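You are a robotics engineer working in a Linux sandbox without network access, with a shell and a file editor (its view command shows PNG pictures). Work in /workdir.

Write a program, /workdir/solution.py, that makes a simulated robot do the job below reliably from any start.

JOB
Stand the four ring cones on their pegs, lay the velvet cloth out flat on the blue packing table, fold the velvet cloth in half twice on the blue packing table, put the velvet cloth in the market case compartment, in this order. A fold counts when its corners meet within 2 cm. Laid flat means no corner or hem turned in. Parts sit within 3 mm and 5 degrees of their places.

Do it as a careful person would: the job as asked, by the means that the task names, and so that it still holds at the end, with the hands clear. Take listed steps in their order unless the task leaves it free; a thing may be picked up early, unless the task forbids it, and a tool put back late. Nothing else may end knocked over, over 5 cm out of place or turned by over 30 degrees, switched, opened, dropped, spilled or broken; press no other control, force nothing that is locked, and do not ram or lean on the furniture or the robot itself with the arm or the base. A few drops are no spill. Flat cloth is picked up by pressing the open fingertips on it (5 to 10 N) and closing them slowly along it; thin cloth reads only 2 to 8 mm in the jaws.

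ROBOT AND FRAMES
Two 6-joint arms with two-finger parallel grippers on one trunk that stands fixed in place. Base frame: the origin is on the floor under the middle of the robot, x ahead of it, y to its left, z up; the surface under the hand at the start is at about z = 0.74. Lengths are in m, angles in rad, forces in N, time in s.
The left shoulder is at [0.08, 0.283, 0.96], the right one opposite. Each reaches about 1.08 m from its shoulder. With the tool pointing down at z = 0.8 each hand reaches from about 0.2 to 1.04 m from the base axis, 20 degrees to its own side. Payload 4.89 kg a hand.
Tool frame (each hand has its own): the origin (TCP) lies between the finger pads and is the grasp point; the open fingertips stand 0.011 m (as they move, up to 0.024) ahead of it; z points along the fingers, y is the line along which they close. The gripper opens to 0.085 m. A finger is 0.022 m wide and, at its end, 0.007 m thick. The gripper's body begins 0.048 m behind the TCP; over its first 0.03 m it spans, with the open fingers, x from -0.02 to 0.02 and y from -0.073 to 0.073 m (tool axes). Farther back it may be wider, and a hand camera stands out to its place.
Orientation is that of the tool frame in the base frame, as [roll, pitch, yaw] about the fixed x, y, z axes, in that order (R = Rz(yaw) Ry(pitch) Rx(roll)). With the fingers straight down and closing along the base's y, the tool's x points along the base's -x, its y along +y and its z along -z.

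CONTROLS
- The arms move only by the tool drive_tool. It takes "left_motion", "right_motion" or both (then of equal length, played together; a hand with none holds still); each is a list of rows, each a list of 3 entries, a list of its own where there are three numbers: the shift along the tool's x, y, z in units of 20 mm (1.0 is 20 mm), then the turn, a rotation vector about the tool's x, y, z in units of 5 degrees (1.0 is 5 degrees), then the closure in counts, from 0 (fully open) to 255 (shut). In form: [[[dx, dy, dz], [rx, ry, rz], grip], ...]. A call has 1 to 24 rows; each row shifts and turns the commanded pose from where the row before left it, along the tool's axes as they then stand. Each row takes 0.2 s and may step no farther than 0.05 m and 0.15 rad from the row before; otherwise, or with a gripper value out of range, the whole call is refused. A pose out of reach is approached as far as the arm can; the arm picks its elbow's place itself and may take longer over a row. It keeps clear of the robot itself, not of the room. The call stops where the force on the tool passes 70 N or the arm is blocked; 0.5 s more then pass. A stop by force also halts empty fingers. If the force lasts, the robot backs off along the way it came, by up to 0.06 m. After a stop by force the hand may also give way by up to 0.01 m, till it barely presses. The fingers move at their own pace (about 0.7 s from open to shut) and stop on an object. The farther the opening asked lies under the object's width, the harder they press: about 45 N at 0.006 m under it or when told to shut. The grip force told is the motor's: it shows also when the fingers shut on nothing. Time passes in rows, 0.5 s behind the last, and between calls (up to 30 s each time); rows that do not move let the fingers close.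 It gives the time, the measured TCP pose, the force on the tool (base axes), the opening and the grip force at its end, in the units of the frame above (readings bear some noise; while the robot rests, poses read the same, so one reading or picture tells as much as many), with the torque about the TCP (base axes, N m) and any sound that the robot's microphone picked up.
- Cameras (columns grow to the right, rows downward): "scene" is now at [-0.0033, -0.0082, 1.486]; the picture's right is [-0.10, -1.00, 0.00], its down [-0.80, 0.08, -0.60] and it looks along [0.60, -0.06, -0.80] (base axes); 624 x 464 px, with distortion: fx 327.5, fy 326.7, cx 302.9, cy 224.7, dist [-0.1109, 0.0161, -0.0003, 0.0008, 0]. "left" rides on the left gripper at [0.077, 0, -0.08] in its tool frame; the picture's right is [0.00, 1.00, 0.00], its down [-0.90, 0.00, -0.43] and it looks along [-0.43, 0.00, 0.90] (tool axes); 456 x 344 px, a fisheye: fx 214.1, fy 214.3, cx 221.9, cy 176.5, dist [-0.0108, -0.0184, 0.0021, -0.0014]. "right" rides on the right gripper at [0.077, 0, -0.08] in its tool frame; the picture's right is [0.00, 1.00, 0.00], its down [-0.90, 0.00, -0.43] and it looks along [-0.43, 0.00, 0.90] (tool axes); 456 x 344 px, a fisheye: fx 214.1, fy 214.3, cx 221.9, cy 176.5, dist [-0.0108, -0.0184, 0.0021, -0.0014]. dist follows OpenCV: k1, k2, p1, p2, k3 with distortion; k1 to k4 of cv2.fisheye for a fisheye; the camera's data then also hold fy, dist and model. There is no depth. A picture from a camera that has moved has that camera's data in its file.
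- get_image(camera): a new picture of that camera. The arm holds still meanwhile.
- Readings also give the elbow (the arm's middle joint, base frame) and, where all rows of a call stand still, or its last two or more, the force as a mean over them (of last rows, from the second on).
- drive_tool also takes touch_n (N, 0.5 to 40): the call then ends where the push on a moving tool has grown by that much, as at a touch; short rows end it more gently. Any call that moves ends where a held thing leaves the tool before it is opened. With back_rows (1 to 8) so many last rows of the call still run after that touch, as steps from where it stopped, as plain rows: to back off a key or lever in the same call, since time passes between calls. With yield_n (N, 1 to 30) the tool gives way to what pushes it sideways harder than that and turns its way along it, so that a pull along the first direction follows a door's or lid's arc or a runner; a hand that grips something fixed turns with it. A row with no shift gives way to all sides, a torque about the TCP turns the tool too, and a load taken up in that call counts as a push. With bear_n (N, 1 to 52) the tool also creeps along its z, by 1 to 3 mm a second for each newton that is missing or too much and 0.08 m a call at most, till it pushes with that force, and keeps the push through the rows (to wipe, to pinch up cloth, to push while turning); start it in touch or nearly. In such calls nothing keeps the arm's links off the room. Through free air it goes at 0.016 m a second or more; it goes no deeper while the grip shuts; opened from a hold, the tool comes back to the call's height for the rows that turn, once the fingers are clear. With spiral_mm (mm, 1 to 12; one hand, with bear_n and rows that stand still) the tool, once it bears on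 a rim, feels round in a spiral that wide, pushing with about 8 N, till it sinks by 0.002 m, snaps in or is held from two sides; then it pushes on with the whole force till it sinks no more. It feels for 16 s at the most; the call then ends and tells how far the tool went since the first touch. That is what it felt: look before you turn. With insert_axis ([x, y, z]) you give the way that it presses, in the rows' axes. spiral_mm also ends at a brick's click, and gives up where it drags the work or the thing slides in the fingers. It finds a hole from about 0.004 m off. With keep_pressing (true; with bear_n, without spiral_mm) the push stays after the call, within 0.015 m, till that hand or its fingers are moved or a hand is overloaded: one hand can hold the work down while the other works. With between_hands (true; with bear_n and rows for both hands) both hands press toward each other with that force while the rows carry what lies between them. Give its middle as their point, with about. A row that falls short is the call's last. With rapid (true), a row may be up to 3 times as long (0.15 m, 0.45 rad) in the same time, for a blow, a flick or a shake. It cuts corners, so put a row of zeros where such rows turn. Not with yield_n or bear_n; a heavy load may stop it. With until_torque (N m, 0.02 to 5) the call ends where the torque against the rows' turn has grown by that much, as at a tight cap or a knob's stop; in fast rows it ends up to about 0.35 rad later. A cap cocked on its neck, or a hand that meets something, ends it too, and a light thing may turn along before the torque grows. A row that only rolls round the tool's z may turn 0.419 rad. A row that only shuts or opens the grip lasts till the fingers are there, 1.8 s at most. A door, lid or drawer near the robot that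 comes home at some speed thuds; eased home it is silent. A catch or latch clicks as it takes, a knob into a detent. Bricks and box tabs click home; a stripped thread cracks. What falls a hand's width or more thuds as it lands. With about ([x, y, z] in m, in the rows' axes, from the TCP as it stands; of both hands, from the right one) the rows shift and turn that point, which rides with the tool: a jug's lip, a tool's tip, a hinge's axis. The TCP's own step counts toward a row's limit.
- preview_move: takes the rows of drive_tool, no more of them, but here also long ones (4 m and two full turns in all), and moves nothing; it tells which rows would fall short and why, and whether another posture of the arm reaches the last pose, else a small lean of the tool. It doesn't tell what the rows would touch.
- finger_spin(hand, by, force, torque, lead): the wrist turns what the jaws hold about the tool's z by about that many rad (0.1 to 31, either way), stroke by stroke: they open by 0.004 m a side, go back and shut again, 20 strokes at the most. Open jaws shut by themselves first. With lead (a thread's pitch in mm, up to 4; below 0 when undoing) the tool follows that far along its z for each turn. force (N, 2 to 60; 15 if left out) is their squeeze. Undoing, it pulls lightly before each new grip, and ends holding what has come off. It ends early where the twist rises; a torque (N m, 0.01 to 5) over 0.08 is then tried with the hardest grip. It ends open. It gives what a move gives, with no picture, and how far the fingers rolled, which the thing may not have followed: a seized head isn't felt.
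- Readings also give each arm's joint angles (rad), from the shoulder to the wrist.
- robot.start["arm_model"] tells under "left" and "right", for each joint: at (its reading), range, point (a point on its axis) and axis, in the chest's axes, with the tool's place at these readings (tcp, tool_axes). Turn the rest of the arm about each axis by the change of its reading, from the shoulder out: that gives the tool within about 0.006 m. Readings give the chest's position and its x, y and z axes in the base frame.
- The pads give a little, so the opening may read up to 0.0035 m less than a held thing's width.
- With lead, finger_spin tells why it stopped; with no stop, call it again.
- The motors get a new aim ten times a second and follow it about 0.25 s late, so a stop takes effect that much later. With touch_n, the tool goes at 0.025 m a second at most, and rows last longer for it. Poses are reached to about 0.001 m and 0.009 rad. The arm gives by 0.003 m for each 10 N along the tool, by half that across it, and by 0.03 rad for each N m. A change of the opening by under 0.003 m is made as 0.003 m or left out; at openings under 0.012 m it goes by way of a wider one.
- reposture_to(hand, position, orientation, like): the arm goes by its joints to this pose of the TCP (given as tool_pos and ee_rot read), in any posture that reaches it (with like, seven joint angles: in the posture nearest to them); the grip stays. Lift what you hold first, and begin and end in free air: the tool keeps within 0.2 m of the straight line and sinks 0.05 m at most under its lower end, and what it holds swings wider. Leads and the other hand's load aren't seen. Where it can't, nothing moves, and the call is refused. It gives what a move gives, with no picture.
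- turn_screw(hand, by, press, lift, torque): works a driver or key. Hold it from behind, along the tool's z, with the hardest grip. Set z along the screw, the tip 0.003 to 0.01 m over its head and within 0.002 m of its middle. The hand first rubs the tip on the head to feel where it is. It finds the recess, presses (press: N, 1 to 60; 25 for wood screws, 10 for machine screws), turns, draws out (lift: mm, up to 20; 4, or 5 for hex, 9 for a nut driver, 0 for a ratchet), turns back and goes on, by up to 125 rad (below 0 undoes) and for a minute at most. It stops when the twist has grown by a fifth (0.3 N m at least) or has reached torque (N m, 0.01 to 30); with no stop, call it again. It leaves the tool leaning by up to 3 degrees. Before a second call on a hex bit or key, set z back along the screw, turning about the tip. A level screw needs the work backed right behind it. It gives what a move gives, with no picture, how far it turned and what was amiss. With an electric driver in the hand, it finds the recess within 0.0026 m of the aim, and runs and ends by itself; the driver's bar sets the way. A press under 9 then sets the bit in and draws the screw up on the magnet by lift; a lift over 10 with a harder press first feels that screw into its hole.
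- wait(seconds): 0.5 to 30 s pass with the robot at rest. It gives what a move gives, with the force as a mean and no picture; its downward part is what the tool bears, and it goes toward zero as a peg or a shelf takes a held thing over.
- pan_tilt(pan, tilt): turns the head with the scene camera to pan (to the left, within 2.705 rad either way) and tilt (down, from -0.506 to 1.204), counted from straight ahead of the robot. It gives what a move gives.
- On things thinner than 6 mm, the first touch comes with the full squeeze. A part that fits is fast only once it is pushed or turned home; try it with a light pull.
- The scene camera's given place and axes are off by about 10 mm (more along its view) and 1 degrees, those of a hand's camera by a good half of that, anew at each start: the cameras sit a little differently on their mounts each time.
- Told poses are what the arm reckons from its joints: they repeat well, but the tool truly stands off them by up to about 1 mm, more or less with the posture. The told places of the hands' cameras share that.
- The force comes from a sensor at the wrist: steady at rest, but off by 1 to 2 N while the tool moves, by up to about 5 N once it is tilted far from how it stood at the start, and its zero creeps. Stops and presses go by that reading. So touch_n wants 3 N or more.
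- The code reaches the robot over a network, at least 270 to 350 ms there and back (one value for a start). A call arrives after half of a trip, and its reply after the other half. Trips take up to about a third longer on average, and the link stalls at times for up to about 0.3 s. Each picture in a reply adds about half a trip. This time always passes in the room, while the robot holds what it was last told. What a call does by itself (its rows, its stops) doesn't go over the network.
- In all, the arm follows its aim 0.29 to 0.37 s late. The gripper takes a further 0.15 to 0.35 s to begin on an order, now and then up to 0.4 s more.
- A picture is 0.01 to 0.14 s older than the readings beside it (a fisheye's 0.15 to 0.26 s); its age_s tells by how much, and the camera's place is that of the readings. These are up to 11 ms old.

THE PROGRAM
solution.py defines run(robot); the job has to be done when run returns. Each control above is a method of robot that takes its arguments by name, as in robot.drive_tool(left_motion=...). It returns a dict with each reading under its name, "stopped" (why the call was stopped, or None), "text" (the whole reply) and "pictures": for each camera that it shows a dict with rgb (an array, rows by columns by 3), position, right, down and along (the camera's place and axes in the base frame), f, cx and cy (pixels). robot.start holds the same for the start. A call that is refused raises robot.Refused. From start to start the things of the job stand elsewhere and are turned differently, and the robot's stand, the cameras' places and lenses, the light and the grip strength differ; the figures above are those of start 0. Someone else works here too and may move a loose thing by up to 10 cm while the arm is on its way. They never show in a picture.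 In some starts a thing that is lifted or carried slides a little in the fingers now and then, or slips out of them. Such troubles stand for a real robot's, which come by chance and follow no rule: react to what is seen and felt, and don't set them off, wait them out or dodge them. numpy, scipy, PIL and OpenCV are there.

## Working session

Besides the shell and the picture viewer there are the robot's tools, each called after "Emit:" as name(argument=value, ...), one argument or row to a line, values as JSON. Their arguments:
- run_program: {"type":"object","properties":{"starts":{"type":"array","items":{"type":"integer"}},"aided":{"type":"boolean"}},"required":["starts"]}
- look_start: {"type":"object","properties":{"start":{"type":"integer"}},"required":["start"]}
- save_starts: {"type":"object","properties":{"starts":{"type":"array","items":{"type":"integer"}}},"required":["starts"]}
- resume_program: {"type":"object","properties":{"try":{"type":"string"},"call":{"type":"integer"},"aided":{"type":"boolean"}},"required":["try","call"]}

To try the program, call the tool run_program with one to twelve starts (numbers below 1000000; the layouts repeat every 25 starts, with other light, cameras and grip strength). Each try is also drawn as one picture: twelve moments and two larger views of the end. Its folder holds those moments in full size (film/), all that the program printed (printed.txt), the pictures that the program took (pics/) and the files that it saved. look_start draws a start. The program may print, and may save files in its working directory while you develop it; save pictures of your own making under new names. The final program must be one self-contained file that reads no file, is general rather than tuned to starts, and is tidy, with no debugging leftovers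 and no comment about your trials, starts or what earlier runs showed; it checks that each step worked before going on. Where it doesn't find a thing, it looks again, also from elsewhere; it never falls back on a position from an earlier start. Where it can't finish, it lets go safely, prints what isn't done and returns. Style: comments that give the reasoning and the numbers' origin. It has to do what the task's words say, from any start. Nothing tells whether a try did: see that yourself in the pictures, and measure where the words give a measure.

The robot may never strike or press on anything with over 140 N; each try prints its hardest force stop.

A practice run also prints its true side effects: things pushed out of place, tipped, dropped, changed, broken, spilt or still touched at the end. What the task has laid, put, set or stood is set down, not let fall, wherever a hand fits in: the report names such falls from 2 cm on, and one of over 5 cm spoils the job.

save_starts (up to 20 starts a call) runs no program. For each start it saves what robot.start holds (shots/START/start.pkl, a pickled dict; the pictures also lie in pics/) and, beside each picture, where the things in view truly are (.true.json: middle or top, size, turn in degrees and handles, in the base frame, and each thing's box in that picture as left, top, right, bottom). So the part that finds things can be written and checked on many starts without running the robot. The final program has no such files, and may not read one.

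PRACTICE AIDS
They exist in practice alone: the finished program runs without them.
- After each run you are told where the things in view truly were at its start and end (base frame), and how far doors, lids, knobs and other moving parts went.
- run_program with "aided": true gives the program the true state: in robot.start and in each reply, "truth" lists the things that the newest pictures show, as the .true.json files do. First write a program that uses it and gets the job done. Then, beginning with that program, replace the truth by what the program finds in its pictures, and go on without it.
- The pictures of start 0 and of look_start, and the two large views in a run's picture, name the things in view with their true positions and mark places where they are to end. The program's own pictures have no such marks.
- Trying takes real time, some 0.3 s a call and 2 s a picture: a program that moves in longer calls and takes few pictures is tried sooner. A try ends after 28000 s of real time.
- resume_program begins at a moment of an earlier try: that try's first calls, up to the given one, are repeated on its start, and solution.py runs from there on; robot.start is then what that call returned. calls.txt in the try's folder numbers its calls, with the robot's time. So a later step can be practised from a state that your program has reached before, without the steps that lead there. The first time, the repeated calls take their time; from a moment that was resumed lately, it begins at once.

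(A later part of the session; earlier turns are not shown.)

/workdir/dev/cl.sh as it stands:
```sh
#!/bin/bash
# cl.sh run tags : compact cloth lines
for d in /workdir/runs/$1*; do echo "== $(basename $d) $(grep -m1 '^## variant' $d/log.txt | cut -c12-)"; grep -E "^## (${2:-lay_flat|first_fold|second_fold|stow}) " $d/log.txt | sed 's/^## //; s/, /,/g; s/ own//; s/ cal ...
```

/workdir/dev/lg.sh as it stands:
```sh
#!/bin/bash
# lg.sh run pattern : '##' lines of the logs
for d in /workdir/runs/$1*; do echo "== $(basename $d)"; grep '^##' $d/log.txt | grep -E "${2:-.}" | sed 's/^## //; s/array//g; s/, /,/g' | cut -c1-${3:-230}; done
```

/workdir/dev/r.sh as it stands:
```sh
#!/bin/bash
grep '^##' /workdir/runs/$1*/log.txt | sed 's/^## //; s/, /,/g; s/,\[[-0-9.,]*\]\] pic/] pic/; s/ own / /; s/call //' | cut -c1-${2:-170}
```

Emit:
run_program(
  starts=[0,1,2,3,4,5,12,13,18,19,22,23],
  aided=true,
)

```text
start 0: the program ran to its end; ended at 424 s after 203 calls; force stops 0; side effects: velvet cloth on the floor; picture: runs/036_start0/film.png
truly, at the start (base frame, m): market case middle [0.651, 0.161, 0.756], turned -134.0 degrees; ring cone middle [0.792, 0.075, 0.786], turned 134.0 degrees; ring cone middle [0.746, 0.03, 0.786], turned 134.0 degrees; ring cone middle [0.7, -0.015, 0.786], turned 134.0 degrees; ring cone middle [0.655, -0.059, 0.786], turned 134.0 degrees; velvet cloth middle [0.949, 0.301, 0.755], its own corners [[0.97, 0.364, 0.741], [0.883, 0.323, 0.741], [0.879, 0.163, 0.741], [1.029, 0.34, 0.741]], 35% lying open; blue packing table top [0.902, 0.23, 0.74], turned 135.0 degrees; market case compartment top [0.624, 0.133, 0.746], turned -134.0 degrees; grey cone board middle [0.723, 0.008, 0.743], turned -136.0 degrees
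truly, at the end (base frame, m): market case middle [0.654, 0.169, 0.756], turned -133.0 degrees; ring cone middle [0.663, 0.293, 0.786], turned -168.0 degrees; ring cone middle [0.701, 0.258, 0.786], turned 125.0 degrees; ring cone middle [0.739, 0.223, 0.786], turned -135.0 degrees; ring cone middle [0.777, 0.187, 0.786], turned 147.0 degrees; velvet cloth middle [0.364, 0.123, 0.011], its own corners [[0.436, 0.288, 0.002], [0.441, 0.175, 0.001], [0.291, -0.033, 0.003], [0.273, 0.101, 0.001]], 41% lying open; blue packing table top [0.902, 0.23, 0.74], turned 135.0 degrees; market case compartment top [0.627, 0.14, 0.746], turned -133.0 degrees; grey cone board middle [0.723, 0.008, 0.743], turned -136.0 degrees
cones, trying again: stopped in row 13 (left hand): the held thing left the tool; the commanded pose is now the measured one
cones, trying again: a cone didn't find its peg
CRASH Unfinished("the cloth wasn't found")

start 1: the program ran to its end; ended at 585 s after 240 calls; force stops 0; side effects: none; picture: runs/036_start1/film.png
truly, at the start (base frame, m): market case middle [0.65, 0.161, 0.756], turned -139.0 degrees; ring cone middle [0.883, 0.089, 0.786], turned 148.0 degrees; ring cone middle [0.848, 0.034, 0.786], turned 148.0 degrees; ring cone middle [0.814, -0.02, 0.786], turned 148.0 degrees; ring cone middle [0.78, -0.074, 0.786], turned 148.0 degrees; velvet cloth middle [0.949, 0.301, 0.755], its own corners [[0.97, 0.364, 0.741], [0.883, 0.323, 0.741], [0.879, 0.163, 0.741], [1.029, 0.34, 0.741]], 35% lying open; blue packing table top [0.902, 0.23, 0.74], turned 135.0 degrees; market case compartment top [0.621, 0.135, 0.746], turned -139.0 degrees; grey cone board middle [0.831, 0.007, 0.743], turned -122.0 degrees
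truly, at the end (base frame, m): market case middle [0.647, 0.162, 0.756], turned -138.0 degrees; ring cone middle [0.668, 0.286, 0.786], turned 178.0 degrees; ring cone middle [0.703, 0.247, 0.786], turned 138.0 degrees; ring cone middle [0.737, 0.208, 0.786], turned 137.0 degrees; ring cone middle [0.772, 0.169, 0.786], turned 143.0 degrees; velvet cloth middle [0.61, 0.133, 0.756], its own corners [[0.528, 0.162, 0.747], [0.527, 0.141, 0.763], [0.517, 0.155, 0.773], [0.513, 0.145, 0.758]], 24% lying open; blue packing table top [0.902, 0.23, 0.74], turned 135.0 degrees; market case compartment top [0.618, 0.136, 0.746], turned -138.0 degrees; grey cone board middle [0.831, 0.007, 0.743], turned -122.0 degrees

start 2: the program ran to its end; ended at 632 s after 251 calls; force stops 0; side effects: none; picture: runs/036_start2/film.png
truly, at the start (base frame, m): market case middle [0.619, 0.114, 0.756], turned -133.0 degrees; ring cone middle [0.862, 0.078, 0.786], turned 135.0 degrees; ring cone middle [0.816, 0.033, 0.786], turned 135.0 degrees; ring cone middle [0.771, -0.012, 0.786], turned 135.0 degrees; ring cone middle [0.725, -0.057, 0.786], turned 135.0 degrees; velvet cloth middle [0.949, 0.301, 0.755], its own corners [[0.97, 0.364, 0.741], [0.883, 0.323, 0.741], [0.879, 0.163, 0.741], [1.029, 0.34, 0.741]], 35% lying open; blue packing table top [0.902, 0.23, 0.74], turned 135.0 degrees; market case compartment top [0.593, 0.085, 0.746], turned -133.0 degrees; grey cone board middle [0.794, 0.011, 0.743], turned -135.0 degrees
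truly, at the end (base frame, m): market case middle [0.616, 0.119, 0.756], turned -131.0 degrees; ring cone middle [0.621, 0.244, 0.786], turned -174.0 degrees; ring cone middle [0.66, 0.21, 0.786], turned -134.0 degrees; ring cone middle [0.7, 0.176, 0.786], turned -134.0 degrees; ring cone middle [0.739, 0.142, 0.786], turned 146.0 degrees; velvet cloth middle [0.588, 0.09, 0.753], its own corners [[0.489, 0.092, 0.747], [0.498, 0.093, 0.757], [0.486, 0.095, 0.755], [0.491, 0.085, 0.749]], 24% lying open; blue packing table top [0.902, 0.23, 0.74], turned 135.0 degrees; market case compartment top [0.591, 0.089, 0.746], turned -131.0 degrees; grey cone board middle [0.795, 0.012, 0.743], turned -133.0 degrees

start 3: the program ran to its end; ended at 596 s after 244 calls; force stops 0; side effects: none; picture: runs/036_start3/film.png
truly, at the start (base frame, m): market case middle [0.611, 0.132, 0.756], turned -137.0 degrees; ring cone middle [0.868, 0.091, 0.786], turned 140.0 degrees; ring cone middle [0.827, 0.042, 0.786], turned 140.0 degrees; ring cone middle [0.786, -0.007, 0.786], turned 140.0 degrees; ring cone middle [0.745, -0.056, 0.786], turned 140.0 degrees; velvet cloth middle [0.949, 0.301, 0.755], its own corners [[0.97, 0.364, 0.741], [0.883, 0.323, 0.741], [0.879, 0.163, 0.741], [1.029, 0.34, 0.741]], 35% lying open; blue packing table top [0.902, 0.23, 0.74], turned 135.0 degrees; market case compartment top [0.583, 0.105, 0.746], turned -137.0 degrees; grey cone board middle [0.807, 0.017, 0.743], turned -130.0 degrees
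truly, at the end (base frame, m): market case middle [0.607, 0.133, 0.756], turned -135.0 degrees; ring cone middle [0.622, 0.257, 0.786], turned 171.0 degrees; ring cone middle [0.658, 0.221, 0.786], turned 132.0 degrees; ring cone middle [0.695, 0.184, 0.786], turned 132.0 degrees; ring cone middle [0.731, 0.147, 0.786], turned 141.0 degrees; velvet cloth middle [0.579, 0.106, 0.753], its own corners [[0.483, 0.124, 0.747], [0.481, 0.105, 0.755], [0.478, 0.116, 0.756], [0.486, 0.114, 0.748]], 26% lying open; blue packing table top [0.902, 0.23, 0.74], turned 135.0 degrees; market case compartment top [0.579, 0.106, 0.746], turned -135.0 degrees; grey cone board middle [0.807, 0.017, 0.743], turned -130.0 degrees

start 4: the program ran to its end; ended at 610 s after 241 calls; force stops 0; side effects: none; picture: runs/036_start4/film.png
truly, at the start (base frame, m): market case middle [0.619, 0.106, 0.756], turned -137.0 degrees; ring cone middle [0.921, 0.118, 0.786], turned 144.0 degrees; ring cone middle [0.884, 0.066, 0.786], turned 144.0 degrees; ring cone middle [0.846, 0.014, 0.786], turned 144.0 degrees; ring cone middle [0.809, -0.038, 0.786], turned 144.0 degrees; velvet cloth middle [0.949, 0.301, 0.755], its own corners [[0.97, 0.364, 0.741], [0.883, 0.323, 0.741], [0.879, 0.163, 0.741], [1.029, 0.34, 0.741]], 35% lying open; blue packing table top [0.902, 0.23, 0.74], turned 135.0 degrees; market case compartment top [0.59, 0.079, 0.746], turned -137.0 degrees
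truly, at the end (base frame, m): market case middle [0.613, 0.106, 0.756], turned -137.0 degrees; ring cone middle [0.631, 0.23, 0.786], turned -95.0 degrees; ring cone middle [0.666, 0.193, 0.786], turned 135.0 degrees; ring cone middle [0.702, 0.155, 0.786], turned 135.0 degrees; ring cone middle [0.738, 0.117, 0.786], turned 144.0 degrees; velvet cloth middle [0.584, 0.083, 0.75], its own corners [[0.484, 0.094, 0.747], [0.491, 0.078, 0.755], [0.486, 0.097, 0.761], [0.486, 0.086, 0.757]], 26% lying open; blue packing table top [0.902, 0.23, 0.74], turned 135.0 degrees; market case compartment top [0.585, 0.079, 0.746], turned -137.0 degrees

start 5: the program ran to its end; ended at 561 s after 233 calls; force stops 0; side effects: none; picture: runs/036_start5/film.png
truly, at the start (base frame, m): market case middle [0.671, 0.18, 0.756], turned -135.0 degrees; ring cone middle [0.9, 0.088, 0.786], turned 141.0 degrees; ring cone middle [0.859, 0.038, 0.786], turned 141.0 degrees; ring cone middle [0.819, -0.012, 0.786], turned 141.0 degrees; ring cone middle [0.778, -0.061, 0.786], turned 141.0 degrees; velvet cloth middle [0.949, 0.301, 0.755], its own corners [[0.97, 0.364, 0.741], [0.883, 0.323, 0.741], [0.879, 0.163, 0.741], [1.029, 0.34, 0.741]], 35% lying open; blue packing table top [0.902, 0.23, 0.74], turned 135.0 degrees; market case compartment top [0.643, 0.152, 0.746], turned -135.0 degrees; grey cone board middle [0.839, 0.013, 0.743], turned -129.0 degrees
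truly, at the end (base frame, m): market case middle [0.669, 0.184, 0.756], turned -133.0 degrees; ring cone middle [0.68, 0.309, 0.786], turned 174.0 degrees; ring cone middle [0.718, 0.273, 0.786], turned 132.0 degrees; ring cone middle [0.755, 0.237, 0.786], turned 132.0 degrees; ring cone middle [0.793, 0.202, 0.786], turned 147.0 degrees; velvet cloth middle [0.641, 0.154, 0.754], its own corners [[0.547, 0.164, 0.747], [0.549, 0.148, 0.759], [0.541, 0.16, 0.749], [0.55, 0.155, 0.75]], 23% lying open; blue packing table top [0.902, 0.23, 0.74], turned 135.0 degrees; market case compartment top [0.643, 0.156, 0.746], turned -133.0 degrees; grey cone board middle [0.839, 0.013, 0.743], turned -129.0 degrees

start 12: the program ran to its end; ended at 566 s after 234 calls; force stops 0; side effects: none; picture: runs/036_start12/film.png
truly, at the start (base frame, m): market case middle [0.628, 0.128, 0.756], turned -134.0 degrees; ring cone middle [0.841, 0.082, 0.786], turned 159.0 degrees; ring cone middle [0.818, 0.023, 0.786], turned 159.0 degrees; ring cone middle [0.796, -0.037, 0.786], turned 159.0 degrees; ring cone middle [0.773, -0.097, 0.786], turned 159.0 degrees; velvet cloth middle [0.949, 0.301, 0.755], its own corners [[0.97, 0.364, 0.741], [0.883, 0.323, 0.741], [0.879, 0.163, 0.741], [1.029, 0.34, 0.741]], 35% lying open; blue packing table top [0.902, 0.23, 0.74], turned 135.0 degrees; market case compartment top [0.602, 0.1, 0.746], turned -134.0 degrees; grey cone board middle [0.807, -0.007, 0.743], turned -111.0 degrees
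truly, at the end (base frame, m): market case middle [0.626, 0.135, 0.756], turned -131.0 degrees; ring cone middle [0.632, 0.26, 0.786], turned -170.0 degrees; ring cone middle [0.671, 0.225, 0.786], turned 131.0 degrees; ring cone middle [0.71, 0.191, 0.786], turned 141.0 degrees; ring cone middle [0.749, 0.156, 0.786], turned 170.0 degrees; velvet cloth middle [0.6, 0.107, 0.75], its own corners [[0.499, 0.108, 0.747], [0.507, 0.098, 0.756], [0.502, 0.112, 0.76], [0.502, 0.101, 0.757]], 27% lying open; blue packing table top [0.902, 0.23, 0.74], turned 135.0 degrees; market case compartment top [0.6, 0.105, 0.746], turned -131.0 degrees; grey cone board middle [0.807, -0.007, 0.743], turned -111.0 degrees

start 13: the program ran to its end; ended at 647 s after 258 calls; force stops 0; side effects: none; picture: runs/036_start13/film.png
truly, at the start (base frame, m): market case middle [0.635, 0.139, 0.756], turned -129.0 degrees; ring cone middle [0.876, 0.061, 0.786], turned 123.0 degrees; ring cone middle [0.822, 0.026, 0.786], turned 123.0 degrees; ring cone middle [0.768, -0.009, 0.786], turned 123.0 degrees; ring cone middle [0.715, -0.044, 0.786], turned 123.0 degrees; velvet cloth middle [0.949, 0.301, 0.755], its own corners [[0.97, 0.364, 0.741], [0.883, 0.323, 0.741], [0.879, 0.163, 0.741], [1.029, 0.34, 0.741]], 35% lying open; blue packing table top [0.902, 0.23, 0.74], turned 135.0 degrees; market case compartment top [0.61, 0.109, 0.746], turned -129.0 degrees; grey cone board middle [0.795, 0.008, 0.743], turned -147.0 degrees
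truly, at the end (base frame, m): market case middle [0.635, 0.14, 0.756], turned -130.0 degrees; ring cone middle [0.637, 0.265, 0.786], turned -97.0 degrees; ring cone middle [0.677, 0.233, 0.786], turned -137.0 degrees; ring cone middle [0.717, 0.199, 0.786], turned 132.0 degrees; ring cone middle [0.757, 0.166, 0.786], turned 133.0 degrees; velvet cloth middle [0.606, 0.111, 0.754], its own corners [[0.509, 0.116, 0.747], [0.512, 0.103, 0.752], [0.505, 0.114, 0.751], [0.512, 0.11, 0.749]], 24% lying open; blue packing table top [0.902, 0.23, 0.74], turned 135.0 degrees; market case compartment top [0.61, 0.11, 0.746], turned -130.0 degrees; grey cone board middle [0.796, 0.007, 0.743], turned -146.0 degrees

start 18: the program ran to its end; ended at 885 s after 464 calls; force stops 0; side effects: none; picture: runs/036_start18/film.png
truly, at the start (base frame, m): market case middle [0.634, 0.156, 0.756], turned -136.0 degrees; ring cone middle [0.892, 0.071, 0.786], turned 136.0 degrees; ring cone middle [0.848, 0.024, 0.786], turned 136.0 degrees; ring cone middle [0.804, -0.022, 0.786], turned 136.0 degrees; ring cone middle [0.76, -0.068, 0.786], turned 136.0 degrees; velvet cloth middle [0.949, 0.301, 0.755], its own corners [[0.97, 0.364, 0.741], [0.883, 0.323, 0.741], [0.879, 0.163, 0.741], [1.029, 0.34, 0.741]], 35% lying open; blue packing table top [0.902, 0.23, 0.74], turned 135.0 degrees; market case compartment top [0.606, 0.129, 0.746], turned -136.0 degrees; grey cone board middle [0.826, 0.001, 0.743], turned -134.0 degrees
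truly, at the end (base frame, m): market case middle [0.634, 0.156, 0.756], turned -136.0 degrees; ring cone middle [0.605, 0.231, 0.786], turned 115.0 degrees; ring cone middle [0.848, 0.024, 0.786], turned 136.0 degrees; ring cone middle [0.804, -0.022, 0.786], turned 136.0 degrees; ring cone middle [0.76, -0.068, 0.786], turned 136.0 degrees; velvet cloth middle [0.949, 0.301, 0.755], its own corners [[0.97, 0.364, 0.741], [0.883, 0.323, 0.741], [0.879, 0.163, 0.741], [1.029, 0.34, 0.741]], 35% lying open; blue packing table top [0.902, 0.23, 0.74], turned 135.0 degrees; market case compartment top [0.606, 0.129, 0.746], turned -136.0 degrees; grey cone board middle [0.826, 0.001, 0.743], turned -134.0 degrees
cones, trying again: stopped in row 2 (left hand): the held thing left the tool; the commanded pose is now the measured one
cones, trying again: a cone didn't find its peg
cones, trying again: a cone didn't find its peg
cones, trying again: a cone didn't find its peg
cones, trying again: a cone didn't find its peg
cones, trying again: a cone didn't find its peg
cones, trying again: a cone didn't find its peg
cones, trying again: a cone didn't find its peg
cones, trying again: a cone didn't find its peg
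cones, trying again: a cone didn't find its peg
cones, trying again: a cone didn't find its peg
cones, trying again: stopped in row 9 (left hand): the held thing left the tool; the commanded pose is now the measured one
cones, trying again: a cone didn't find its peg
cones, trying again: stopped in row 6 (left hand): the held thing left the tool; the commanded pose is now the measured one
cones, trying again: a cone didn't find its peg
cones, trying again: a cone didn't find its peg
cones, trying again: a cone didn't find its peg
cones, trying again: a cone didn't find its peg
cones, trying again: a cone didn't find its peg
cones, trying again: a cone didn't find its peg
CRASH Unfinished('not all cones are on their pegs')

start 19: the program ran to its end; ended at 695 s after 271 calls; force stops 0; side effects: none; picture: runs/036_start19/film.png
truly, at the start (base frame, m): market case middle [0.603, 0.124, 0.756], turned -134.0 degrees; ring cone middle [0.882, 0.034, 0.786], turned 110.0 degrees; ring cone middle [0.822, 0.012, 0.786], turned 110.0 degrees; ring cone middle [0.762, -0.011, 0.786], turned 110.0 degrees; ring cone middle [0.702, -0.033, 0.786], turned 110.0 degrees; velvet cloth middle [0.949, 0.301, 0.755], its own corners [[0.97, 0.364, 0.741], [0.883, 0.323, 0.741], [0.879, 0.163, 0.741], [1.029, 0.34, 0.741]], 35% lying open; blue packing table top [0.902, 0.23, 0.74], turned 135.0 degrees; market case compartment top [0.576, 0.096, 0.746], turned -134.0 degrees; grey cone board middle [0.792, 0.001, 0.743], turned -160.0 degrees
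truly, at the end (base frame, m): market case middle [0.598, 0.131, 0.756], turned -131.0 degrees; ring cone middle [0.643, 0.222, 0.786], turned 63.0 degrees; ring cone middle [0.603, 0.256, 0.786], turned 162.0 degrees; ring cone middle [0.682, 0.188, 0.786], turned -157.0 degrees; ring cone middle [0.721, 0.154, 0.786], turned 122.0 degrees; velvet cloth middle [0.564, 0.113, 0.75], its own corners [[0.467, 0.122, 0.747], [0.467, 0.098, 0.754], [0.46, 0.108, 0.753], [0.47, 0.116, 0.752]], 27% lying open; blue packing table top [0.902, 0.23, 0.74], turned 135.0 degrees; market case compartment top [0.572, 0.102, 0.746], turned -131.0 degrees; grey cone board middle [0.793, -0.001, 0.743], turned -159.0 degrees

start 22: the program ran to its end; ended at 1066 s after 415 calls; force stops 0; side effects: none; picture: runs/036_start22/film.png
truly, at the start (base frame, m): market case middle [0.617, 0.123, 0.756], turned -133.0 degrees; ring cone middle [0.825, 0.072, 0.786], turned 154.0 degrees; ring cone middle [0.797, 0.015, 0.786], turned 154.0 degrees; ring cone middle [0.769, -0.043, 0.786], turned 154.0 degrees; ring cone middle [0.741, -0.1, 0.786], turned 154.0 degrees; velvet cloth middle [0.949, 0.301, 0.755], its own corners [[0.97, 0.364, 0.741], [0.883, 0.323, 0.741], [0.879, 0.163, 0.741], [1.029, 0.34, 0.741]], 35% lying open; blue packing table top [0.902, 0.23, 0.74], turned 135.0 degrees; market case compartment top [0.59, 0.094, 0.746], turned -133.0 degrees; grey cone board middle [0.783, -0.014, 0.743], turned -116.0 degrees
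truly, at the end (base frame, m): market case middle [0.879, 0.396, 0.756], turned -131.0 degrees; ring cone middle [0.963, 0.452, 0.786], turned 135.0 degrees; ring cone middle [1.002, 0.417, 0.786], turned 165.0 degrees; velvet cloth middle [0.478, -0.075, 0.741], its own corners [[0.688, -0.077, 0.741], [0.476, -0.24, 0.742], [0.273, -0.073, 0.741], [0.477, 0.127, 0.748]], 100% lying open; blue packing table top [0.902, 0.23, 0.74], turned 135.0 degrees; market case compartment top [0.853, 0.366, 0.746], turned -131.0 degrees; grey cone board middle [0.783, -0.014, 0.743], turned -116.0 degrees
cones, trying again: a cone didn't find its peg
CRASH Unfinished("the cloth isn't laid flat")

start 23: the program ran to its end; ended at 665 s after 270 calls; force stops 0; side effects: none; picture: runs/036_start23/film.png
truly, at the start (base frame, m): market case middle [0.654, 0.142, 0.756], turned -136.0 degrees; ring cone middle [0.857, 0.074, 0.786], turned 127.0 degrees; ring cone middle [0.806, 0.036, 0.786], turned 127.0 degrees; ring cone middle [0.754, -0.003, 0.786], turned 127.0 degrees; ring cone middle [0.703, -0.041, 0.786], turned 127.0 degrees; velvet cloth middle [0.949, 0.301, 0.755], its own corners [[0.97, 0.364, 0.741], [0.883, 0.323, 0.741], [0.879, 0.163, 0.741], [1.029, 0.34, 0.741]], 35% lying open; blue packing table top [0.902, 0.23, 0.74], turned 135.0 degrees; market case compartment top [0.626, 0.115, 0.746], turned -136.0 degrees; grey cone board middle [0.78, 0.017, 0.743], turned -143.0 degrees
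truly, at the end (base frame, m): market case middle [0.647, 0.147, 0.756], turned -135.0 degrees; ring cone middle [0.66, 0.271, 0.786], turned 140.0 degrees; ring cone middle [0.697, 0.235, 0.786], turned -142.0 degrees; ring cone middle [0.734, 0.199, 0.786], turned -142.0 degrees; ring cone middle [0.771, 0.162, 0.786], turned 128.0 degrees; velvet cloth middle [0.617, 0.119, 0.753], its own corners [[0.522, 0.131, 0.748], [0.524, 0.122, 0.756], [0.517, 0.134, 0.755], [0.521, 0.126, 0.75]], 24% lying open; blue packing table top [0.902, 0.23, 0.74], turned 135.0 degrees; market case compartment top [0.619, 0.119, 0.746], turned -135.0 degrees; grey cone board middle [0.784, 0.017, 0.743], turned -142.0 degrees
cones, trying again: a cone is no longer where it was
```

```bash
cd /workdir && dev/cl.sh 036 "first_fold|second_fold|stow" 130; dev/lg.sh 036 "spread|^## pinch call" 400 | sed 's/own.*top [0-9.]*//' | tr '\n' ' ' | sed 's/==/\n==/g'
```

```text
== 036_start0 0 (0.068, 0.01)
== 036_start1 1 (0.068, 0.006)
first_fold 169 [[315,-63,1],[21,-51,1],[10,-48,3],[303,-50,8]] top 0.756 GAPS [12.0,19.0]
second_fold 193 [[554,-274,1],[558,-256,14],[554,-273,14],[567,-262,6]] top 0.766 GAP3d 23 level 19
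stow 229 [[669,-44,7],[653,-58,24],[656,-41,33],[646,-46,19]] top 0.779 GAP3d 29 level 23
== 036_start12 12 (0.068, 0.01)
first_fold 171 [[310,-51,1],[14,-48,2],[10,-48,3],[304,-49,13]] top 0.753 GAPS [4.0,14.0]
second_fold 195 [[563,-265,1],[564,-260,9],[558,-272,10],[567,-260,7]] top 0.764 GAP3d 15 level 15
stow 223 [[643,-58,7],[642,-70,16],[649,-57,21],[640,-65,17]] top 0.768 GAP3d 16 level 15
== 036_start13 13 (0.068, 0.006)
first_fold 180 [[303,-48,1],[7,-52,2],[4,-51,7],[298,-50,11]] top 0.751 GAPS [6.0,11.0]
second_fold 204 [[563,-267,1],[559,-270,4],[549,-280,2],[562,-263,4]] top 0.763 GAP3d 21 level 21
stow 240 [[649,-61,7],[643,-71,13],[646,-59,11],[647,-67,9]] top 0.77 GAP3d 14 level 13
== 036_start18 18 (0.056, 0.01)
== 036_start19 19 (0.056, 0.006)
first_fold 201 [[307,-49,1],[11,-50,2],[9,-48,7],[300,-50,13]] top 0.753 GAPS [6.0,14.0]
second_fold 225 [[548,-269,1],[560,-267,9],[558,-273,4],[549,-266,3]] top 0.764 GAP3d 15 level 12
stow 253 [[653,-29,7],[636,-44,13],[638,-33,13],[650,-35,12]] top 0.766 GAP3d 24 level 23
== 036_start2 2 (0.056, 0.01)
first_fold 181 [[306,-50,1],[14,-61,1],[7,-52,5],[299,-50,13]] top 0.756 GAPS [12.0,14.0]
second_fold 205 [[551,-265,1],[544,-268,11],[550,-275,7],[552,-261,2]] top 0.772 GAP3d 15 level 14
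stow 233 [[646,-64,7],[652,-69,17],[646,-60,15],[643,-69,9]] top 0.776 GAP3d 13 level 11
== 036_start22 22 (0.056, 0.01)
== 036_start23 23 (0.056, 0.006)
first_fold 207 [[301,-51,4],[10,-51,1],[5,-49,5],[297,-48,12]] top 0.752 GAPS [7.0,9.0]
second_fold 231 [[546,-264,2],[548,-271,10],[547,-278,5],[548,-264,3]] top 0.77 GAP3d 14 level 14
stow 259 [[649,-63,8],[644,-69,16],[646,-57,15],[644,-65,10]] top 0.775 GAP3d 12 level 12
== 036_start3 3 (0.056, 0.006)
first_fold 173 [[308,-50,1],[11,-48,1],[11,-50,2],[303,-50,10]] top 0.75 GAPS [2.0,10.0]
second_fold 197 [[551,-268,1],[551,-273,10],[546,-281,8],[552,-263,3]] top 0.767 GAP3d 19 level 19
stow 233 [[654,-35,7],[639,-47,15],[646,-38,16],[649,-44,8]] top 0.77 GAP3d 21 level 19
== 036_start4 4 (0.068, 0.01)
first_fold 178 [[301,-49,1],[5,-47,2],[1,-47,4],[293,-49,14]] top 0.754 GAPS [5.0,16.0]
second_fold 202 [[560,-267,1],[560,-259,10],[548,-274,11],[562,-261,9]] top 0.765 GAP3d 19 level 19
stow 230 [[649,-61,7],[643,-77,15],[653,-60,21],[646,-69,16]] top 0.764 GAP3d 21 level 20
== 036_start5 5 (0.068, 0.006)
first_fold 170 [[306,-51,1],[9,-50,1],[6,-51,7],[296,-50,15]] top 0.755 GAPS [7.0,17.0]
second_fold 194 [[561,-267,1],[561,-269,7],[552,-273,1],[565,-260,7]] top 0.763 GAP3d 19 level 18
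stow 222 [[646,-53,7],[636,-64,19],[640,-51,8],[641,-62,11]] top 0.779 GAP3d 19 level 15

== 036_start0 pinch call 184  o4.1 g44 o3.2 g27 spread 0.17 True call 187 
== 036_start1 pinch call 108  o2.6 g40 o2.9 g40 spread 0.222 True call 111 pinch call 163  o1.9 g40 o1.9 g40 
== 036_start12 pinch call 111  o2.4 g28 o2.8 g7 spread 0.223 True call 114 pinch call 165  o2.0 g28 o2.0 g28 
== 036_start13 pinch call 114  o2.5 g33 o2.9 g15 spread 0.214 True call 117 pinch call 174  o2.1 g33 o2.1 g33 
== 036_start18 
== 036_start19 pinch call 132  o2.5 g44 o2.5 g44 spread 0.226 True call 135 pinch call 195  o4.0 g5 o2.1 g44 
== 036_start2 pinch call 116  o4.7 g4 o2.5 g33 spread 0.224 True call 119 pinch call 175  o4.7 g4 o2.0 g32 
== 036_start22 pinch call 131  o3.1 g4 o2.7 g35 spread 0.221 True call 134 pinch call 211  o3.7 g6 o2.4 g34 spread 0.253 False call 214 pinch call 283  o2.7 g35 o3.7 g11 spread 0.25 True call 286 pinch call 355  o4.4 g4 o2.4 g35 spread 0.253 False call 358 
== 036_start23 pinch call 142  o2.4 g40 o2.4 g39 spread 0.221 True call 145 pinch call 201  o1.9 g40 o1.9 g39 
== 036_start3 pinch call 112  o4.4 g9 o2.7 g40 spread 0.224 True call 115 pinch call 167  o2.1 g40 o2.1 g40 
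== 036_start4 pinch call 113  o2.0 g44 o2.3 g44 spread 0.221 True call 116 pinch call 172  o2.0 g44 o2.3 g7 
== 036_start5 pinch call 109  o1.9 g45 o2.8 g45 spread 0.221 True call 112 pinch call 164  o1.9 g45 o1.9 g44 
```

```bash
cd /workdir && dev/r.sh 036_start18 150 | head -40; echo; dev/r.sh 036_start22 220 | grep -vE "^case|pinch pose" | sed -n '1,60p' | cut -c1-200
```

```text
variant 18 (0.056,0.01)
case [0.6352 0.1558 0.7846] table [ 0.2632 -0.0512  0.7952] mount [ 0.0062  0.0028 -0.0007  0.0049  0.0017 -0.0221] pic 5
case err [ 1.1766 -0.1566] 1.0
case [0.6353 0.1558 0.7833] table [ 0.2632 -0.0512  0.7952] mount [ 0.0062  0.0028 -0.0007  0.0049  0.0017 -0.0221] pic 6
case err [ 1.2972 -0.2458] 0.9
survey 0 [([1.6,0.0,0.0],0,0),([-0.6,0.2,0.0],0,0),([0.4,1.3,0.0],0,0),([0.9,0.6,0.0],0,0)] pic 7
take 0.03 w 0.046 o 0.03 lean 4 z 0.043 22
cones,trying again: stopped in row 2 (left hand): the held thing left the tool; the commanded pose is now the measured one
case [0.6354 0.1559 0.7843] table [ 0.2632 -0.0512  0.7952] mount [ 0.0062  0.0028 -0.0007  0.0049  0.0017 -0.0221] pic 9
case err [ 1.4064 -0.1297] 0.9
survey 0 [([-0.8,1.0,0.0],0,0),([1.5,0.3,0.0],0,0),([0.2,1.7,0.0],0,0),([0.7,0.5,0.0],0,0)] pic 10
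take 0.03 w 0.046 o 0.03 lean 0 z 0.042 36
CASE NOT IN PLACE pic 11
cones,trying again: a cone didn't find its peg
case [0.6355 0.1558 0.7831] table [ 0.2632 -0.0512  0.7952] mount [ 0.0062  0.0028 -0.0007  0.0049  0.0017 -0.0221] pic 13
case err [ 1.4853 -0.233 ] 0.9
survey 0 [([-1.4,0.4,0.0],0,0),([1.9,0.3,0.0],0,0),([0.5,2.0,0.0],0,0),([0.8,0.9,0.0],0,0)] pic 14
take 0.03 w 0.046 o 0.03 lean 0 z 0.042 56
CASE NOT IN PLACE pic 15
cones,trying again: a cone didn't find its peg
case [0.6348 0.1555 0.7831] table [ 0.2632 -0.0512  0.7952] mount [ 0.0062  0.0028 -0.0007  0.0049  0.0017 -0.0221] pic 17
case err [ 0.778  -0.5158] 0.9
survey 0 [([-1.1,0.3,0.0],0,0),([1.9,0.2,0.0],0,0),([0.7,0.6,0.0],0,0),([0.3,1.2,0.0],0,0)] pic 18
take 0.03 w 0.046 o 0.0296 lean 0 z 0.042 76
CASE NOT IN PLACE pic 19
cones,trying again: a cone didn't find its peg
case [0.6354 0.156  0.7848] table [ 0.2632 -0.0512  0.7952] mount [ 0.0062  0.0028 -0.0007  0.0049  0.0017 -0.0221] pic 21
case err [1.4458 0.034 ] 1.0
survey 0 [([-0.7,1.1,0.0],0,0),([2.0,0.2,0.0],0,0),([0.6,0.7,0.0],0,0),([0.8,1.2,0.0],0,0)] pic 22
take 0.03 w 0.046 o 0.0296 lean 0 z 0.042 96
CASE NOT IN PLACE pic 23
cones,trying again: a cone didn't find its peg
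case [0.6354 0.1557 0.7839] table [ 0.2632 -0.0512  0.7952] mount [ 0.0062  0.0028 -0.0007  0.0049  0.0017 -0.0221] pic 25
case err [ 1.3878 -0.2613] 0.9
survey 0 [([-1.0,0.1,0.0],0,0),([1.6,0.3,0.0],0,0),([0.8,0.8,0.0],0,0),([0.7,1.5,0.0],0,0)] pic 26
take 0.03 w 0.046 o 0.0296 lean 0 z 0.042 116
CASE NOT IN PLACE pic 27
cones,trying again: a cone didn't find its peg
case [0.635  0.1559 0.7836] table [ 0.2632 -0.0512  0.7952] mount [ 0.0062  0.0028 -0.0007  0.0049  0.0017 -0.0221] pic 29
case err [ 1.0196 -0.1484] 0.9

variant 22 (0.056,0.01)
survey 0 [([-0.6,1.1,0.0],0,0),([0.5,0.9,0.0],0,0),([1.2,0.4,0.0],0,0),([0.9,0.5,0.0],0,0)] pic 7
take 0.03 w 0.046 o 0.0299 lean 0 z 0.042 22
CASE NOT IN PLACE pic 8
cones,trying again: a cone didn't find its peg
survey 0 [([-0.0,0.5,0.0],0,0),([0.3,0.7,0.0],0,0),([0.6,0.4,0.0],0,0),([0.9,0.4,0.0],0,0)] pic 11
take 0.03 w 0.046 o 0.0299 lean 0 z 0.042 42
seat True [ 0.4 -0.2 -0.1] 49
survey 1 [([0.2,0.5,0.0],0,0),([1.1,0.1,0.0],0,0),([0.4,0.5,0.0],0,0)] pic 15
take 0.03 w 0.046 o 0.0299 lean 0 z 0.042 61
seat True [ 0.2 -0.6  1.6] 68
survey 2 [([0.6,0.6,0.0],0,0),([0.5,0.9,0.0],0,0)] pic 19
take 0.03 w 0.046 o 0.0299 lean 0 z 0.042 80
seat True [-0.1 -0.1 -0.5] 88
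survey 3 [([0.3,1.0,0.0],0,0)] pic 23
take 0.03 w 0.046 o 0.0299 lean 0 z 0.042 100
seat True [ 0.1 -0.4  0.4] 107
survey 4 [] pic 26
CONES DONE 111 t 230.6
find 115 [[791,-213,1],[701,-180,1],[584,-290,1],[816,-272,1]] open 0.35 top 0.788 quad [[812,-280],[799,-116],[579,-280],[689,-380]] sides [164,275,149,159] miss 0.019 area 0.0303 pic 27 box [166.0,2
find 123 [[791,-213,1],[701,-180,1],[584,-290,1],[816,-272,1]] open 0.35 top 0.788 quad [[813,-279],[798,-118],[579,-282],[703,-386]] sides [162,274,162,153] miss 0.029 area 0.0302 pic 29 box [166.0,2
find 125 [[791,-213,1],[701,-180,1],[584,-290,1],[816,-272,1]] open 0.35 top 0.788 quad [[810,-265],[800,-117],[547,-298],[758,-361]] sides [148,311,220,109] miss 0.027 area 0.0307 pic 30 box [170.0,2
corners [[([0.815,-0.271],104),([0.592,-0.292],96)],[([0.75,-0.154],121),([0.592,-0.292],96)],[([0.706,-0.181],136),([0.592,-0.292],96)]]
pinch 131 [[791,-213,1],[699,-188,1],[594,-297,11],[799,-284,4]] open 0.28 top 0.788 o3.1 g4 o2.7 g35
spread 0.221 True 134
drape 138 [[280,-146,1],[19,-108,1],[20,19,-135],[262,20,-133]] open 0.58 top 0.755 
find 141 [[280,-146,1],[19,-108,1],[20,19,-135],[262,20,-133]] open 0.58 top 0.755 quad [[274,9],[6,9],[-11,-143],[284,-147]] sides [268,153,295,157] miss 0.024 area 0.0428 pic 32 box [157.0,293.0]
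board (array([ 0.3923,-0.3501]),np.float64(64.20798886974843)) [(array([ 0.391 ,-0.3458]),64.0)] pic 34
find 152 [[280,-146,1],[19,-108,1],[20,19,-135],[262,20,-133]] open 0.58 top 0.755 quad [[274,9],[6,9],[-11,-141],[282,-147]] sides [268,151,293,156] miss 0.026 area 0.0425 pic 35 box [157.0,291.0]
draw_on 159 [[294,-317,1],[29,-283,1],[-3,-20,5],[281,-23,14]] open 1.0 top 0.754 
find 162 [[294,-317,1],[29,-283,1],[-3,-20,5],[281,-23,14]] open 1.0 top 0.754 quad [[288,-16],[-2,-23],[6,-317],[295,-314]] sides [290,294,288,298] miss 0.025 area 0.0851 pic 36 box [293.0,300.0]
smooth 168 [[298,-313,1],[31,-279,1],[1,-17,7],[291,-17,8]] open 0.99 top 0.75 
smooth 174 [[294,-307,1],[31,-277,1],[-2,-14,2],[285,-12,10]] open 0.99 top 0.75 
find 177 [[294,-307,1],[31,-277,1],[-2,-14,2],[285,-12,10]] open 0.99 top 0.75 quad [[290,-9],[-5,-16],[7,-310],[295,-303]] sides [295,294,288,294] miss 0.026 area 0.0851 pic 37 box [295.0,297.0]
smooth 183 [[292,-310,1],[27,-279,1],[-7,-18,3],[282,-15,9]] open 1.0 top 0.749 
find 185 [[292,-310,1],[27,-279,1],[-7,-18,3],[282,-15,9]] open 1.0 top 0.749 quad [[286,-12],[-9,-20],[3,-313],[293,-307]] sides [294,293,291,294] miss 0.025 area 0.0854 pic 38 box [296.0,297.0]
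smooth 191 [[287,-315,1],[22,-286,2],[-12,-23,3],[277,-21,9]] open 0.99 top 0.749 
find 193 [[287,-315,1],[22,-286,2],[-12,-23,3],[277,-21,9]] open 0.99 top 0.749 quad [[281,-18],[-12,-25],[-3,-319],[289,-312]] sides [293,294,292,294] miss 0.026 area 0.0854 pic 39 box [296.0,299.0]
smooth 199 [[283,-320,1],[16,-292,1],[-18,-29,3],[272,-26,9]] open 0.99 top 0.749 
find 201 [[283,-320,1],[16,-292,1],[-18,-29,3],[272,-26,9]] open 0.99 top 0.749 quad [[276,-23],[-10,-30],[-10,-324],[284,-317]] sides [286,294,294,294] miss 0.026 area 0.0846 pic 40 box [294.0,298.0]
board (array([ 0.3926,-0.3501]),np.float64(64.14662063967327)) [(array([ 0.391 ,-0.3458]),64.0)] pic 41
find 205 [[283,-320,1],[16,-292,1],[-18,-29,3],[272,-26,9]] open 0.99 top 0.749 quad [[275,-24],[-10,-31],[-10,-325],[285,-319]] sides [285,294,295,295] miss 0.023 area 0.0847 pic 42 box [295.0,299.0]
corners [[([0.275,-0.028],107),([-0.009,-0.031],98)],[([0.275,-0.028],107),([0.281,-0.316],107)],[([-0.009,-0.031],98),([0.029,-0.325],132)]]
pinch 211 [[278,-313,1],[14,-273,1],[-5,-54,1],[256,-35,11]] open 0.93 top 0.756 o3.7 g6 o2.4 g34
spread 0.253 False 214
drape 218 [[315,-222,1],[50,-181,2],[32,22,-63],[311,27,-51]] open 0.81 top 0.746 
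find 220 [[315,-222,1],[50,-181,2],[32,22,-63],[311,27,-51]] open 0.81 top 0.746 quad [[320,9],[27,9],[25,-212],[316,-221]] sides [292,221,292,230] miss 0.072 area 0.0654 pic 44 box [231.0,295.0]
board (array([ 0.392 ,-0.3501]),np.float64(64.50091447003533)) [(array([ 0.391 ,-0.3458]),64.0)] pic 45
find 224 [[315,-222,1],[50,-181,2],[32,22,-63],[311,27,-51]] open 0.81 top 0.746 quad [[320,9],[29,9],[23,-211],[316,-221]] sides [291,220,293,230] miss 0.074 area 0.0652 pic 46 box [231.0,296.0]
draw_on 231 [[299,-320,1],[32,-297,1],[-4,-32,3],[280,-29,12]] open 0.99 top 0.752 
find 234 [[299,-320,1],[32,-297,1],[-4,-32,3],[280,-29,12]] open 0.99 top 0.752 quad [[291,-23],[-2,-32],[8,-327],[300,-318]] sides [293,295,292,296] miss 0.022 area 0.0861 pic 47 box [298.0,299.0]
smooth 240 [[304,-315,1],[36,-291,1],[0,-30,4],[289,-23,7]] open 1.0 top 0.75 
smooth 246 [[299,-310,1],[33,-286,2],[-1,-26,1],[284,-20,9]] open 0.99 top 0.749 
find 249 [[299,-310,1],[33,-286,2],[-1,-26,1],[284,-20,9]] open 0.99 top 0.749 quad [[292,-14],[-2,-24],[9,-318],[300,-307]] sides [294,294,292,294] miss 0.025 area 0.0852 pic 48 box [296.0,297.0]
smooth 255 [[295,-316,1],[28,-290,2],[-7,-31,2],[279,-23,9]] open 0.99 top 0.749 
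find 257 [[295,-316,1],[28,-290,2],[-7,-31,2],[279,-23,9]] open 0.99 top 0.749 quad [[286,-19],[-9,-29],[4,-323],[296,-313]] sides [294,294,292,294] miss 0.025 area 0.0854 pic 49 box [297.0,297.0]
smooth 263 [[291,-320,1],[24,-296,2],[-12,-36,2],[273,-28,9]] open 1.0 top 0.749 
find 265 [[291,-320,1],[24,-296,2],[-12,-36,2],[273,-28,9]] open 1.0 top 0.749 quad [[281,-24],[-13,-34],[1,-328],[292,-318]] sides [294,294,292,294] miss 0.026 area 0.0855 pic 50 box [297.0,298.0]
smooth 271 [[286,-325,1],[19,-301,1],[-18,-42,2],[269,-33,9]] open 0.99 top 0.749 
find 273 [[286,-325,1],[19,-301,1],[-18,-42,2],[269,-33,9]] open 0.99 top 0.749 quad [[276,-29],[-10,-39],[-10,-334],[287,-322]] sides [286,294,298,294] miss 0.025 area 0.0849 pic 51 box [298.0,298.0]
```

```bash
cd /workdir && dev/r.sh 036_start0 200 | grep -vE "^case|pinch pose" | cut -c1-190 | sed -n '2,40p'; cat dev/seg.py; python3 dev/seg.py 036_start22 131 138
```

```text
survey 0 [([-5.4,5.2,0.0],0,0),([-1.3,3.3,0.0],0,0),([-0.7,2.5,0.0],0,0),([0.6,0.1,0.0],0,0)] pic 7
take 0.03 w 0.046 o 0.03 lean 0 z 0.042 23
cones,trying again: stopped in row 13 (left hand): the held thing left the tool; the commanded pose is now the measured one
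survey 0 [([-5.0,5.7,33.6],67,90),([-1.3,3.2,0.0],0,0),([-0.3,2.0,0.0],0,0),([0.6,-0.5,0.0],0,0)] pic 10
close ([-2.4,-0.2,3.4],90,90) pic 12
take 0.03 w 0.046 o 0.0297 lean 0 z 0.036 42
stood up; 47
survey 0 [([-1.2,7.4,17.7],99,91),([-4.7,6.8,0.0],0,0),([-0.2,2.0,0.0],0,0),([0.6,-0.9,0.0],0,0)] pic 14
close ([-1.6,0.7,3.8],93,91) pic 16
take 0.03 w 0.046 o 0.0292 lean 39 z 0.038 61
stood up; 65
survey 0 [([-3.6,5.8,0.0],0,0),([-1.0,-0.8,0.0],0,0),([-0.1,1.7,0.0],0,0),([0.5,-0.3,0.0],0,0)] pic 18
take 0.03 w 0.046 o 0.03 lean 0 z 0.042 75
CASE NOT IN PLACE pic 19
cones,trying again: a cone didn't find its peg
survey 0 [([-3.9,5.6,0.0],0,0),([-0.1,1.7,0.0],0,0),([-1.3,-0.3,0.0],0,0),([0.4,-0.6,0.0],0,0)] pic 22
take 0.03 w 0.046 o 0.03 lean 0 z 0.042 95
seat True [-0.1  0.4  0.7] 101
survey 1 [([-4.5,5.8,0.0],0,0),([-0.2,2.0,0.0],0,0),([0.5,-0.3,0.0],0,0)] pic 26
take 0.03 w 0.046 o 0.03 lean 0 z 0.042 113
seat True [ 0.3 -0.3  0.4] 120
survey 2 [([-0.3,2.7,0.0],0,0),([0.7,0.1,0.0],0,0)] pic 30
take 0.03 w 0.046 o 0.03 lean 0 z 0.042 133
seat True [ 0.3 -0.2 -0.5] 140
survey 3 [([0.3,-1.1,0.0],0,0)] pic 34
take 0.03 w 0.046 o 0.03 lean 0 z 0.042 153
seat True [ 0.1 -0.6  1.6] 160
survey 4 [] pic 37
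CONES DONE 164 t 339.1
find 168 [[794,-216,1],[704,-182,1],[587,-292,1],[818,-275,1]] open 0.35 top 0.788 quad [[815,-279],[799,-118],[563,-295],[736,-362]] sides [162,295,186,114] miss 0.029 area 0.0303 pic 38 bo
find 176 [[794,-216,1],[704,-182,1],[587,-292,1],[818,-275,1]] open 0.35 top 0.788 quad [[814,-279],[796,-119],[555,-301],[738,-356]] sides [161,302,191,109] miss 0.029 area 0.0303 pic 40 bo
find 178 [[794,-216,1],[704,-182,1],[587,-292,1],[818,-275,1]] open 0.35 top 0.788 quad [[809,-262],[793,-121],[550,-299],[755,-357]] sides [142,301,212,109] miss 0.028 area 0.0304 pic 41 bo
corners [[([0.753,-0.153],115),([0.592,-0.292],95)],[([0.816,-0.273],107),([0.592,-0.292],95)],[([0.833,-0.211],125),([0.592,-0.292],95)]]
pinch 184 [[797,-200,1],[707,-192,6],[598,-297,14],[823,-285,1]] open 0.31 top 0.786 o4.1 g44 o3.2 g27
spread 0.17 True 187
drape 191 [[365,112,-738],[288,29,-739],[35,-10,-737],[118,97,-739]] open 0.41 top 0.046 
CRASH Traceback (most recent last):
real 679 t 423.1
# seg.py run_start from to : compact per-call lines
import sys,re,ast
f,a,b=sys.argv[1],int(sys.argv[2]),int(sys.argv[3]); cur={}
for l in open('runs/%s/log.txt'%f):
    m=re.match(r'call (\d+) t (\S+) (\{.*?\}) (.*)',l)
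    if m and a<=int(m[1])<=b:
        hs=re.findall(r'\(\[.*?\], (\S+), (\S+), \[(.*?)\]\)',m[4]); cur=(m[1],m[3].replace("'",'').replace(' ',''),' '.join('o%.1f g%.0f F%s'%(float(o)*1000,float(g),F.replace(' ','')) for o,g,F in hs),m[4].split(')')[-1][:70] if 'stopped' in m[4] else '')
    m=re.match(r'\s+own (\d+) (.*) hands (.*)',l)
    if m and a<=int(m[1])<=b: print(cur[0],cur[1],m[2].replace(' ',''),m[3].replace(' ',''),cur[2],cur[3])
131 {} [[791,-213,1],[699,-188,1],[594,-297,11],[799,-284,4]] [[798,-281,26],[614,-285,26]] o3.1 g4 F-0.4,0.5,7.9 o2.7 g35 F-1.2,0.7,7.8 
132 {} [[650,-306,127],[444,-196,131],[431,-308,372],[631,-284,353]] [[628,-281,376],[446,-285,377]] o2.4 g35 F0.5,0.7,-0.1 o2.7 g35 F-0.6,-0.6,0.4 
133 {} [[235,-312,147],[16,-204,137],[16,-303,388],[216,-280,367]] [[215,-281,390],[33,-281,390]] o2.4 g35 F0.4,0.4,0.3 o2.7 g35 F-0.4,-0.2,-0.4 
134 {touch_n:6} [[265,-301,145],[16,-207,133],[-5,-303,387],[234,-278,366]] [[234,-280,389],[13,-280,389]] o2.4 g35 F-2.7,-2.7,0.2 o2.7 g36 F2.5,2.7,0.1 : the force on the tool changed by as much as was asked; the commanded
135 {} [[282,-150,1],[20,-112,1],[-1,24,32],[239,47,9]] [[238,46,32],[15,46,35]] o2.4 g34 F-4.1,-4.1,0.1 o2.7 g35 F3.8,3.8,0.0 
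136 {} [[280,-146,1],[19,-108,1],[18,21,-135],[261,12,-133]] [[236,46,31],[17,46,35]] o50.3 g0 F0.7,-0.2,0.2 o50.0 g0 F-0.8,-0.7,-0.2 
137 {} [[280,-146,1],[19,-108,1],[20,19,-135],[262,20,-133]] [[239,46,132],[14,46,134]] o50.3 g0 F0.3,0.3,-0.2 o50.0 g0 F-0.4,-0.9,-0.1 
138 {} [[280,-146,1],[19,-108,1],[20,19,-135],[262,20,-133]] [[239,46,132],[-145,-168,310]] o85.3 g0 F-0.7,0.1,0.7 
```

```bash
cd /workdir && for s in 1 13 3 5 12; do echo == $s; grep -E "^## (second_fold|drag|take_at_edge|stow) " runs/036_start$s/log.txt | tail -n +3 | sed 's/^## //; s/, /,/g; s/ own//; s/ call//; s/open [0-9.]* //' | cut -c1-130; done; for r in 031 032 033; do dev/r.sh $r 120 | grep -E "^(gripped|end|away|find)" ; done
```

```text
== 1
second_fold 193 [[554,-274,1],[558,-256,14],[554,-273,14],[567,-262,6]] top 0.766 GAP3d 23 level 19
drag 202 [[466,33,-14],[464,21,12],[466,39,7],[454,25,3]] top 0.76 
drag 211 [[467,26,-24],[464,22,10],[467,41,5],[454,28,2]] top 0.76 
take_at_edge 220 [[472,19,-9],[463,22,9],[465,39,9],[455,27,5]] top 0.76 o4.8 g6 o84.8 g0
stow 229 [[669,-44,7],[653,-58,24],[656,-41,33],[646,-46,19]] top 0.779 GAP3d 29 level 23
== 13
second_fold 204 [[563,-267,1],[559,-270,4],[549,-280,2],[562,-263,4]] top 0.763 GAP3d 21 level 21
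drag 213 [[458,22,-2],[460,27,4],[468,38,0],[459,20,3]] top 0.763 
drag 222 [[459,21,-10],[460,30,3],[468,40,-2],[459,23,2]] top 0.763 
take_at_edge 231 [[458,25,-4],[456,29,7],[461,38,7],[459,23,2]] top 0.763 o5.1 g4 o85.1 g0
stow 240 [[649,-61,7],[643,-71,13],[646,-59,11],[647,-67,9]] top 0.77 GAP3d 14 level 13
== 3
second_fold 197 [[551,-268,1],[551,-273,10],[546,-281,8],[552,-263,3]] top 0.767 GAP3d 19 level 19
drag 206 [[459,18,1],[452,21,9],[457,28,7],[459,14,2]] top 0.764 
drag 215 [[461,23,1],[452,26,9],[458,35,8],[460,20,2]] top 0.764 
take_at_edge 224 [[461,23,0],[452,26,10],[458,34,9],[460,20,2]] top 0.764 o4.0 g40 o85.3 g0
stow 233 [[654,-35,7],[639,-47,15],[646,-38,16],[649,-44,8]] top 0.77 GAP3d 21 level 19
== 5
second_fold 194 [[561,-267,1],[561,-269,7],[552,-273,1],[565,-260,7]] top 0.763 GAP3d 19 level 18
drag 203 [[459,18,1],[460,25,8],[467,27,3],[458,12,8]] top 0.762 
take_at_edge 213 [[459,20,1],[456,22,19],[457,32,8],[456,14,4]] top 0.761 o3.7 g45 o85.3 g0
stow 222 [[646,-53,7],[636,-64,19],[640,-51,8],[641,-62,11]] top 0.779 GAP3d 19 level 15
== 12
second_fold 195 [[563,-265,1],[564,-260,9],[558,-272,10],[567,-260,7]] top 0.764 GAP3d 15 level 15
drag 204 [[460,29,-4],[459,26,7],[465,38,8],[457,25,5]] top 0.764 
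take_at_edge 214 [[460,30,-2],[459,24,10],[465,36,10],[458,26,5]] top 0.764 o5.2 g4 o85.2 g0
stow 223 [[643,-58,7],[642,-70,16],[649,-57,21],[640,-65,17]] top 0.768 GAP3d 16 level 15
find 3 [[308,-50,1],[12,-48,2],[7,-47,4],[302,-52,12]] open 0.52 top 0.752 quad [[308,-46],[7,-44],[11,-198],[306,-191]]
find 14 [[429,32,-5],[422,-260,2],[421,-264,5],[429,26,11]] open 0.51 top 0.751 quad [[575,9],[427,9],[423,-267],[570,-2
gripped 20 [[429,33,-4],[422,-260,2],[421,-264,5],[430,26,11]] top 0.751 hands [[500.7,36.2,3.5,2.4]] pic 4
find 3 [[308,-50,1],[12,-48,2],[7,-47,4],[302,-52,12]] open 0.52 top 0.752 quad [[308,-46],[6,-47],[11,-198],[306,-191]]
gripped 17 [[540,-268,1],[539,31,3],[539,34,5],[537,-260,12]] top 0.752 hands [[500.1,36.1,4.0,2.7]] pic 1
find 3 [[308,-50,1],[12,-48,2],[7,-47,4],[302,-52,12]] open 0.52 top 0.752 quad [[308,-46],[6,-47],[11,-198],[306,-191]]
gripped 17 [[541,-268,1],[540,30,3],[539,34,5],[540,-261,12]] top 0.752 hands [[500.2,36.7,3.5,2.7]] pic 1
end 19 [[541,-268,1],[540,-242,65],[541,-247,63],[540,-261,11]] top 0.805 hands [[500.5,-248.9,67.8,2.7]] pic 1
away 24 [[541,-268,1],[554,-274,2],[549,-281,2],[541,-264,3]] top 0.764 hands [[499.3,-272.2,120.9,29.9]] pic 3
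find 26 [[541,-268,1],[554,-274,2],[549,-281,2],[541,-264,3]] open 0.28 top 0.764 quad [[550,-130],[401,-132],[396,-292]
gripped 39 [[448,19,1],[427,20,3],[431,27,1],[448,14,3]] top 0.765 hands [[500.1,36.8,6.4,3.7]] pic 5
away 48 [[677,-56,22],[632,-76,9],[635,-68,7],[651,-82,11]] top 0.772 hands [[700.9,-38.6,118.7,19.7]] pic 9
```

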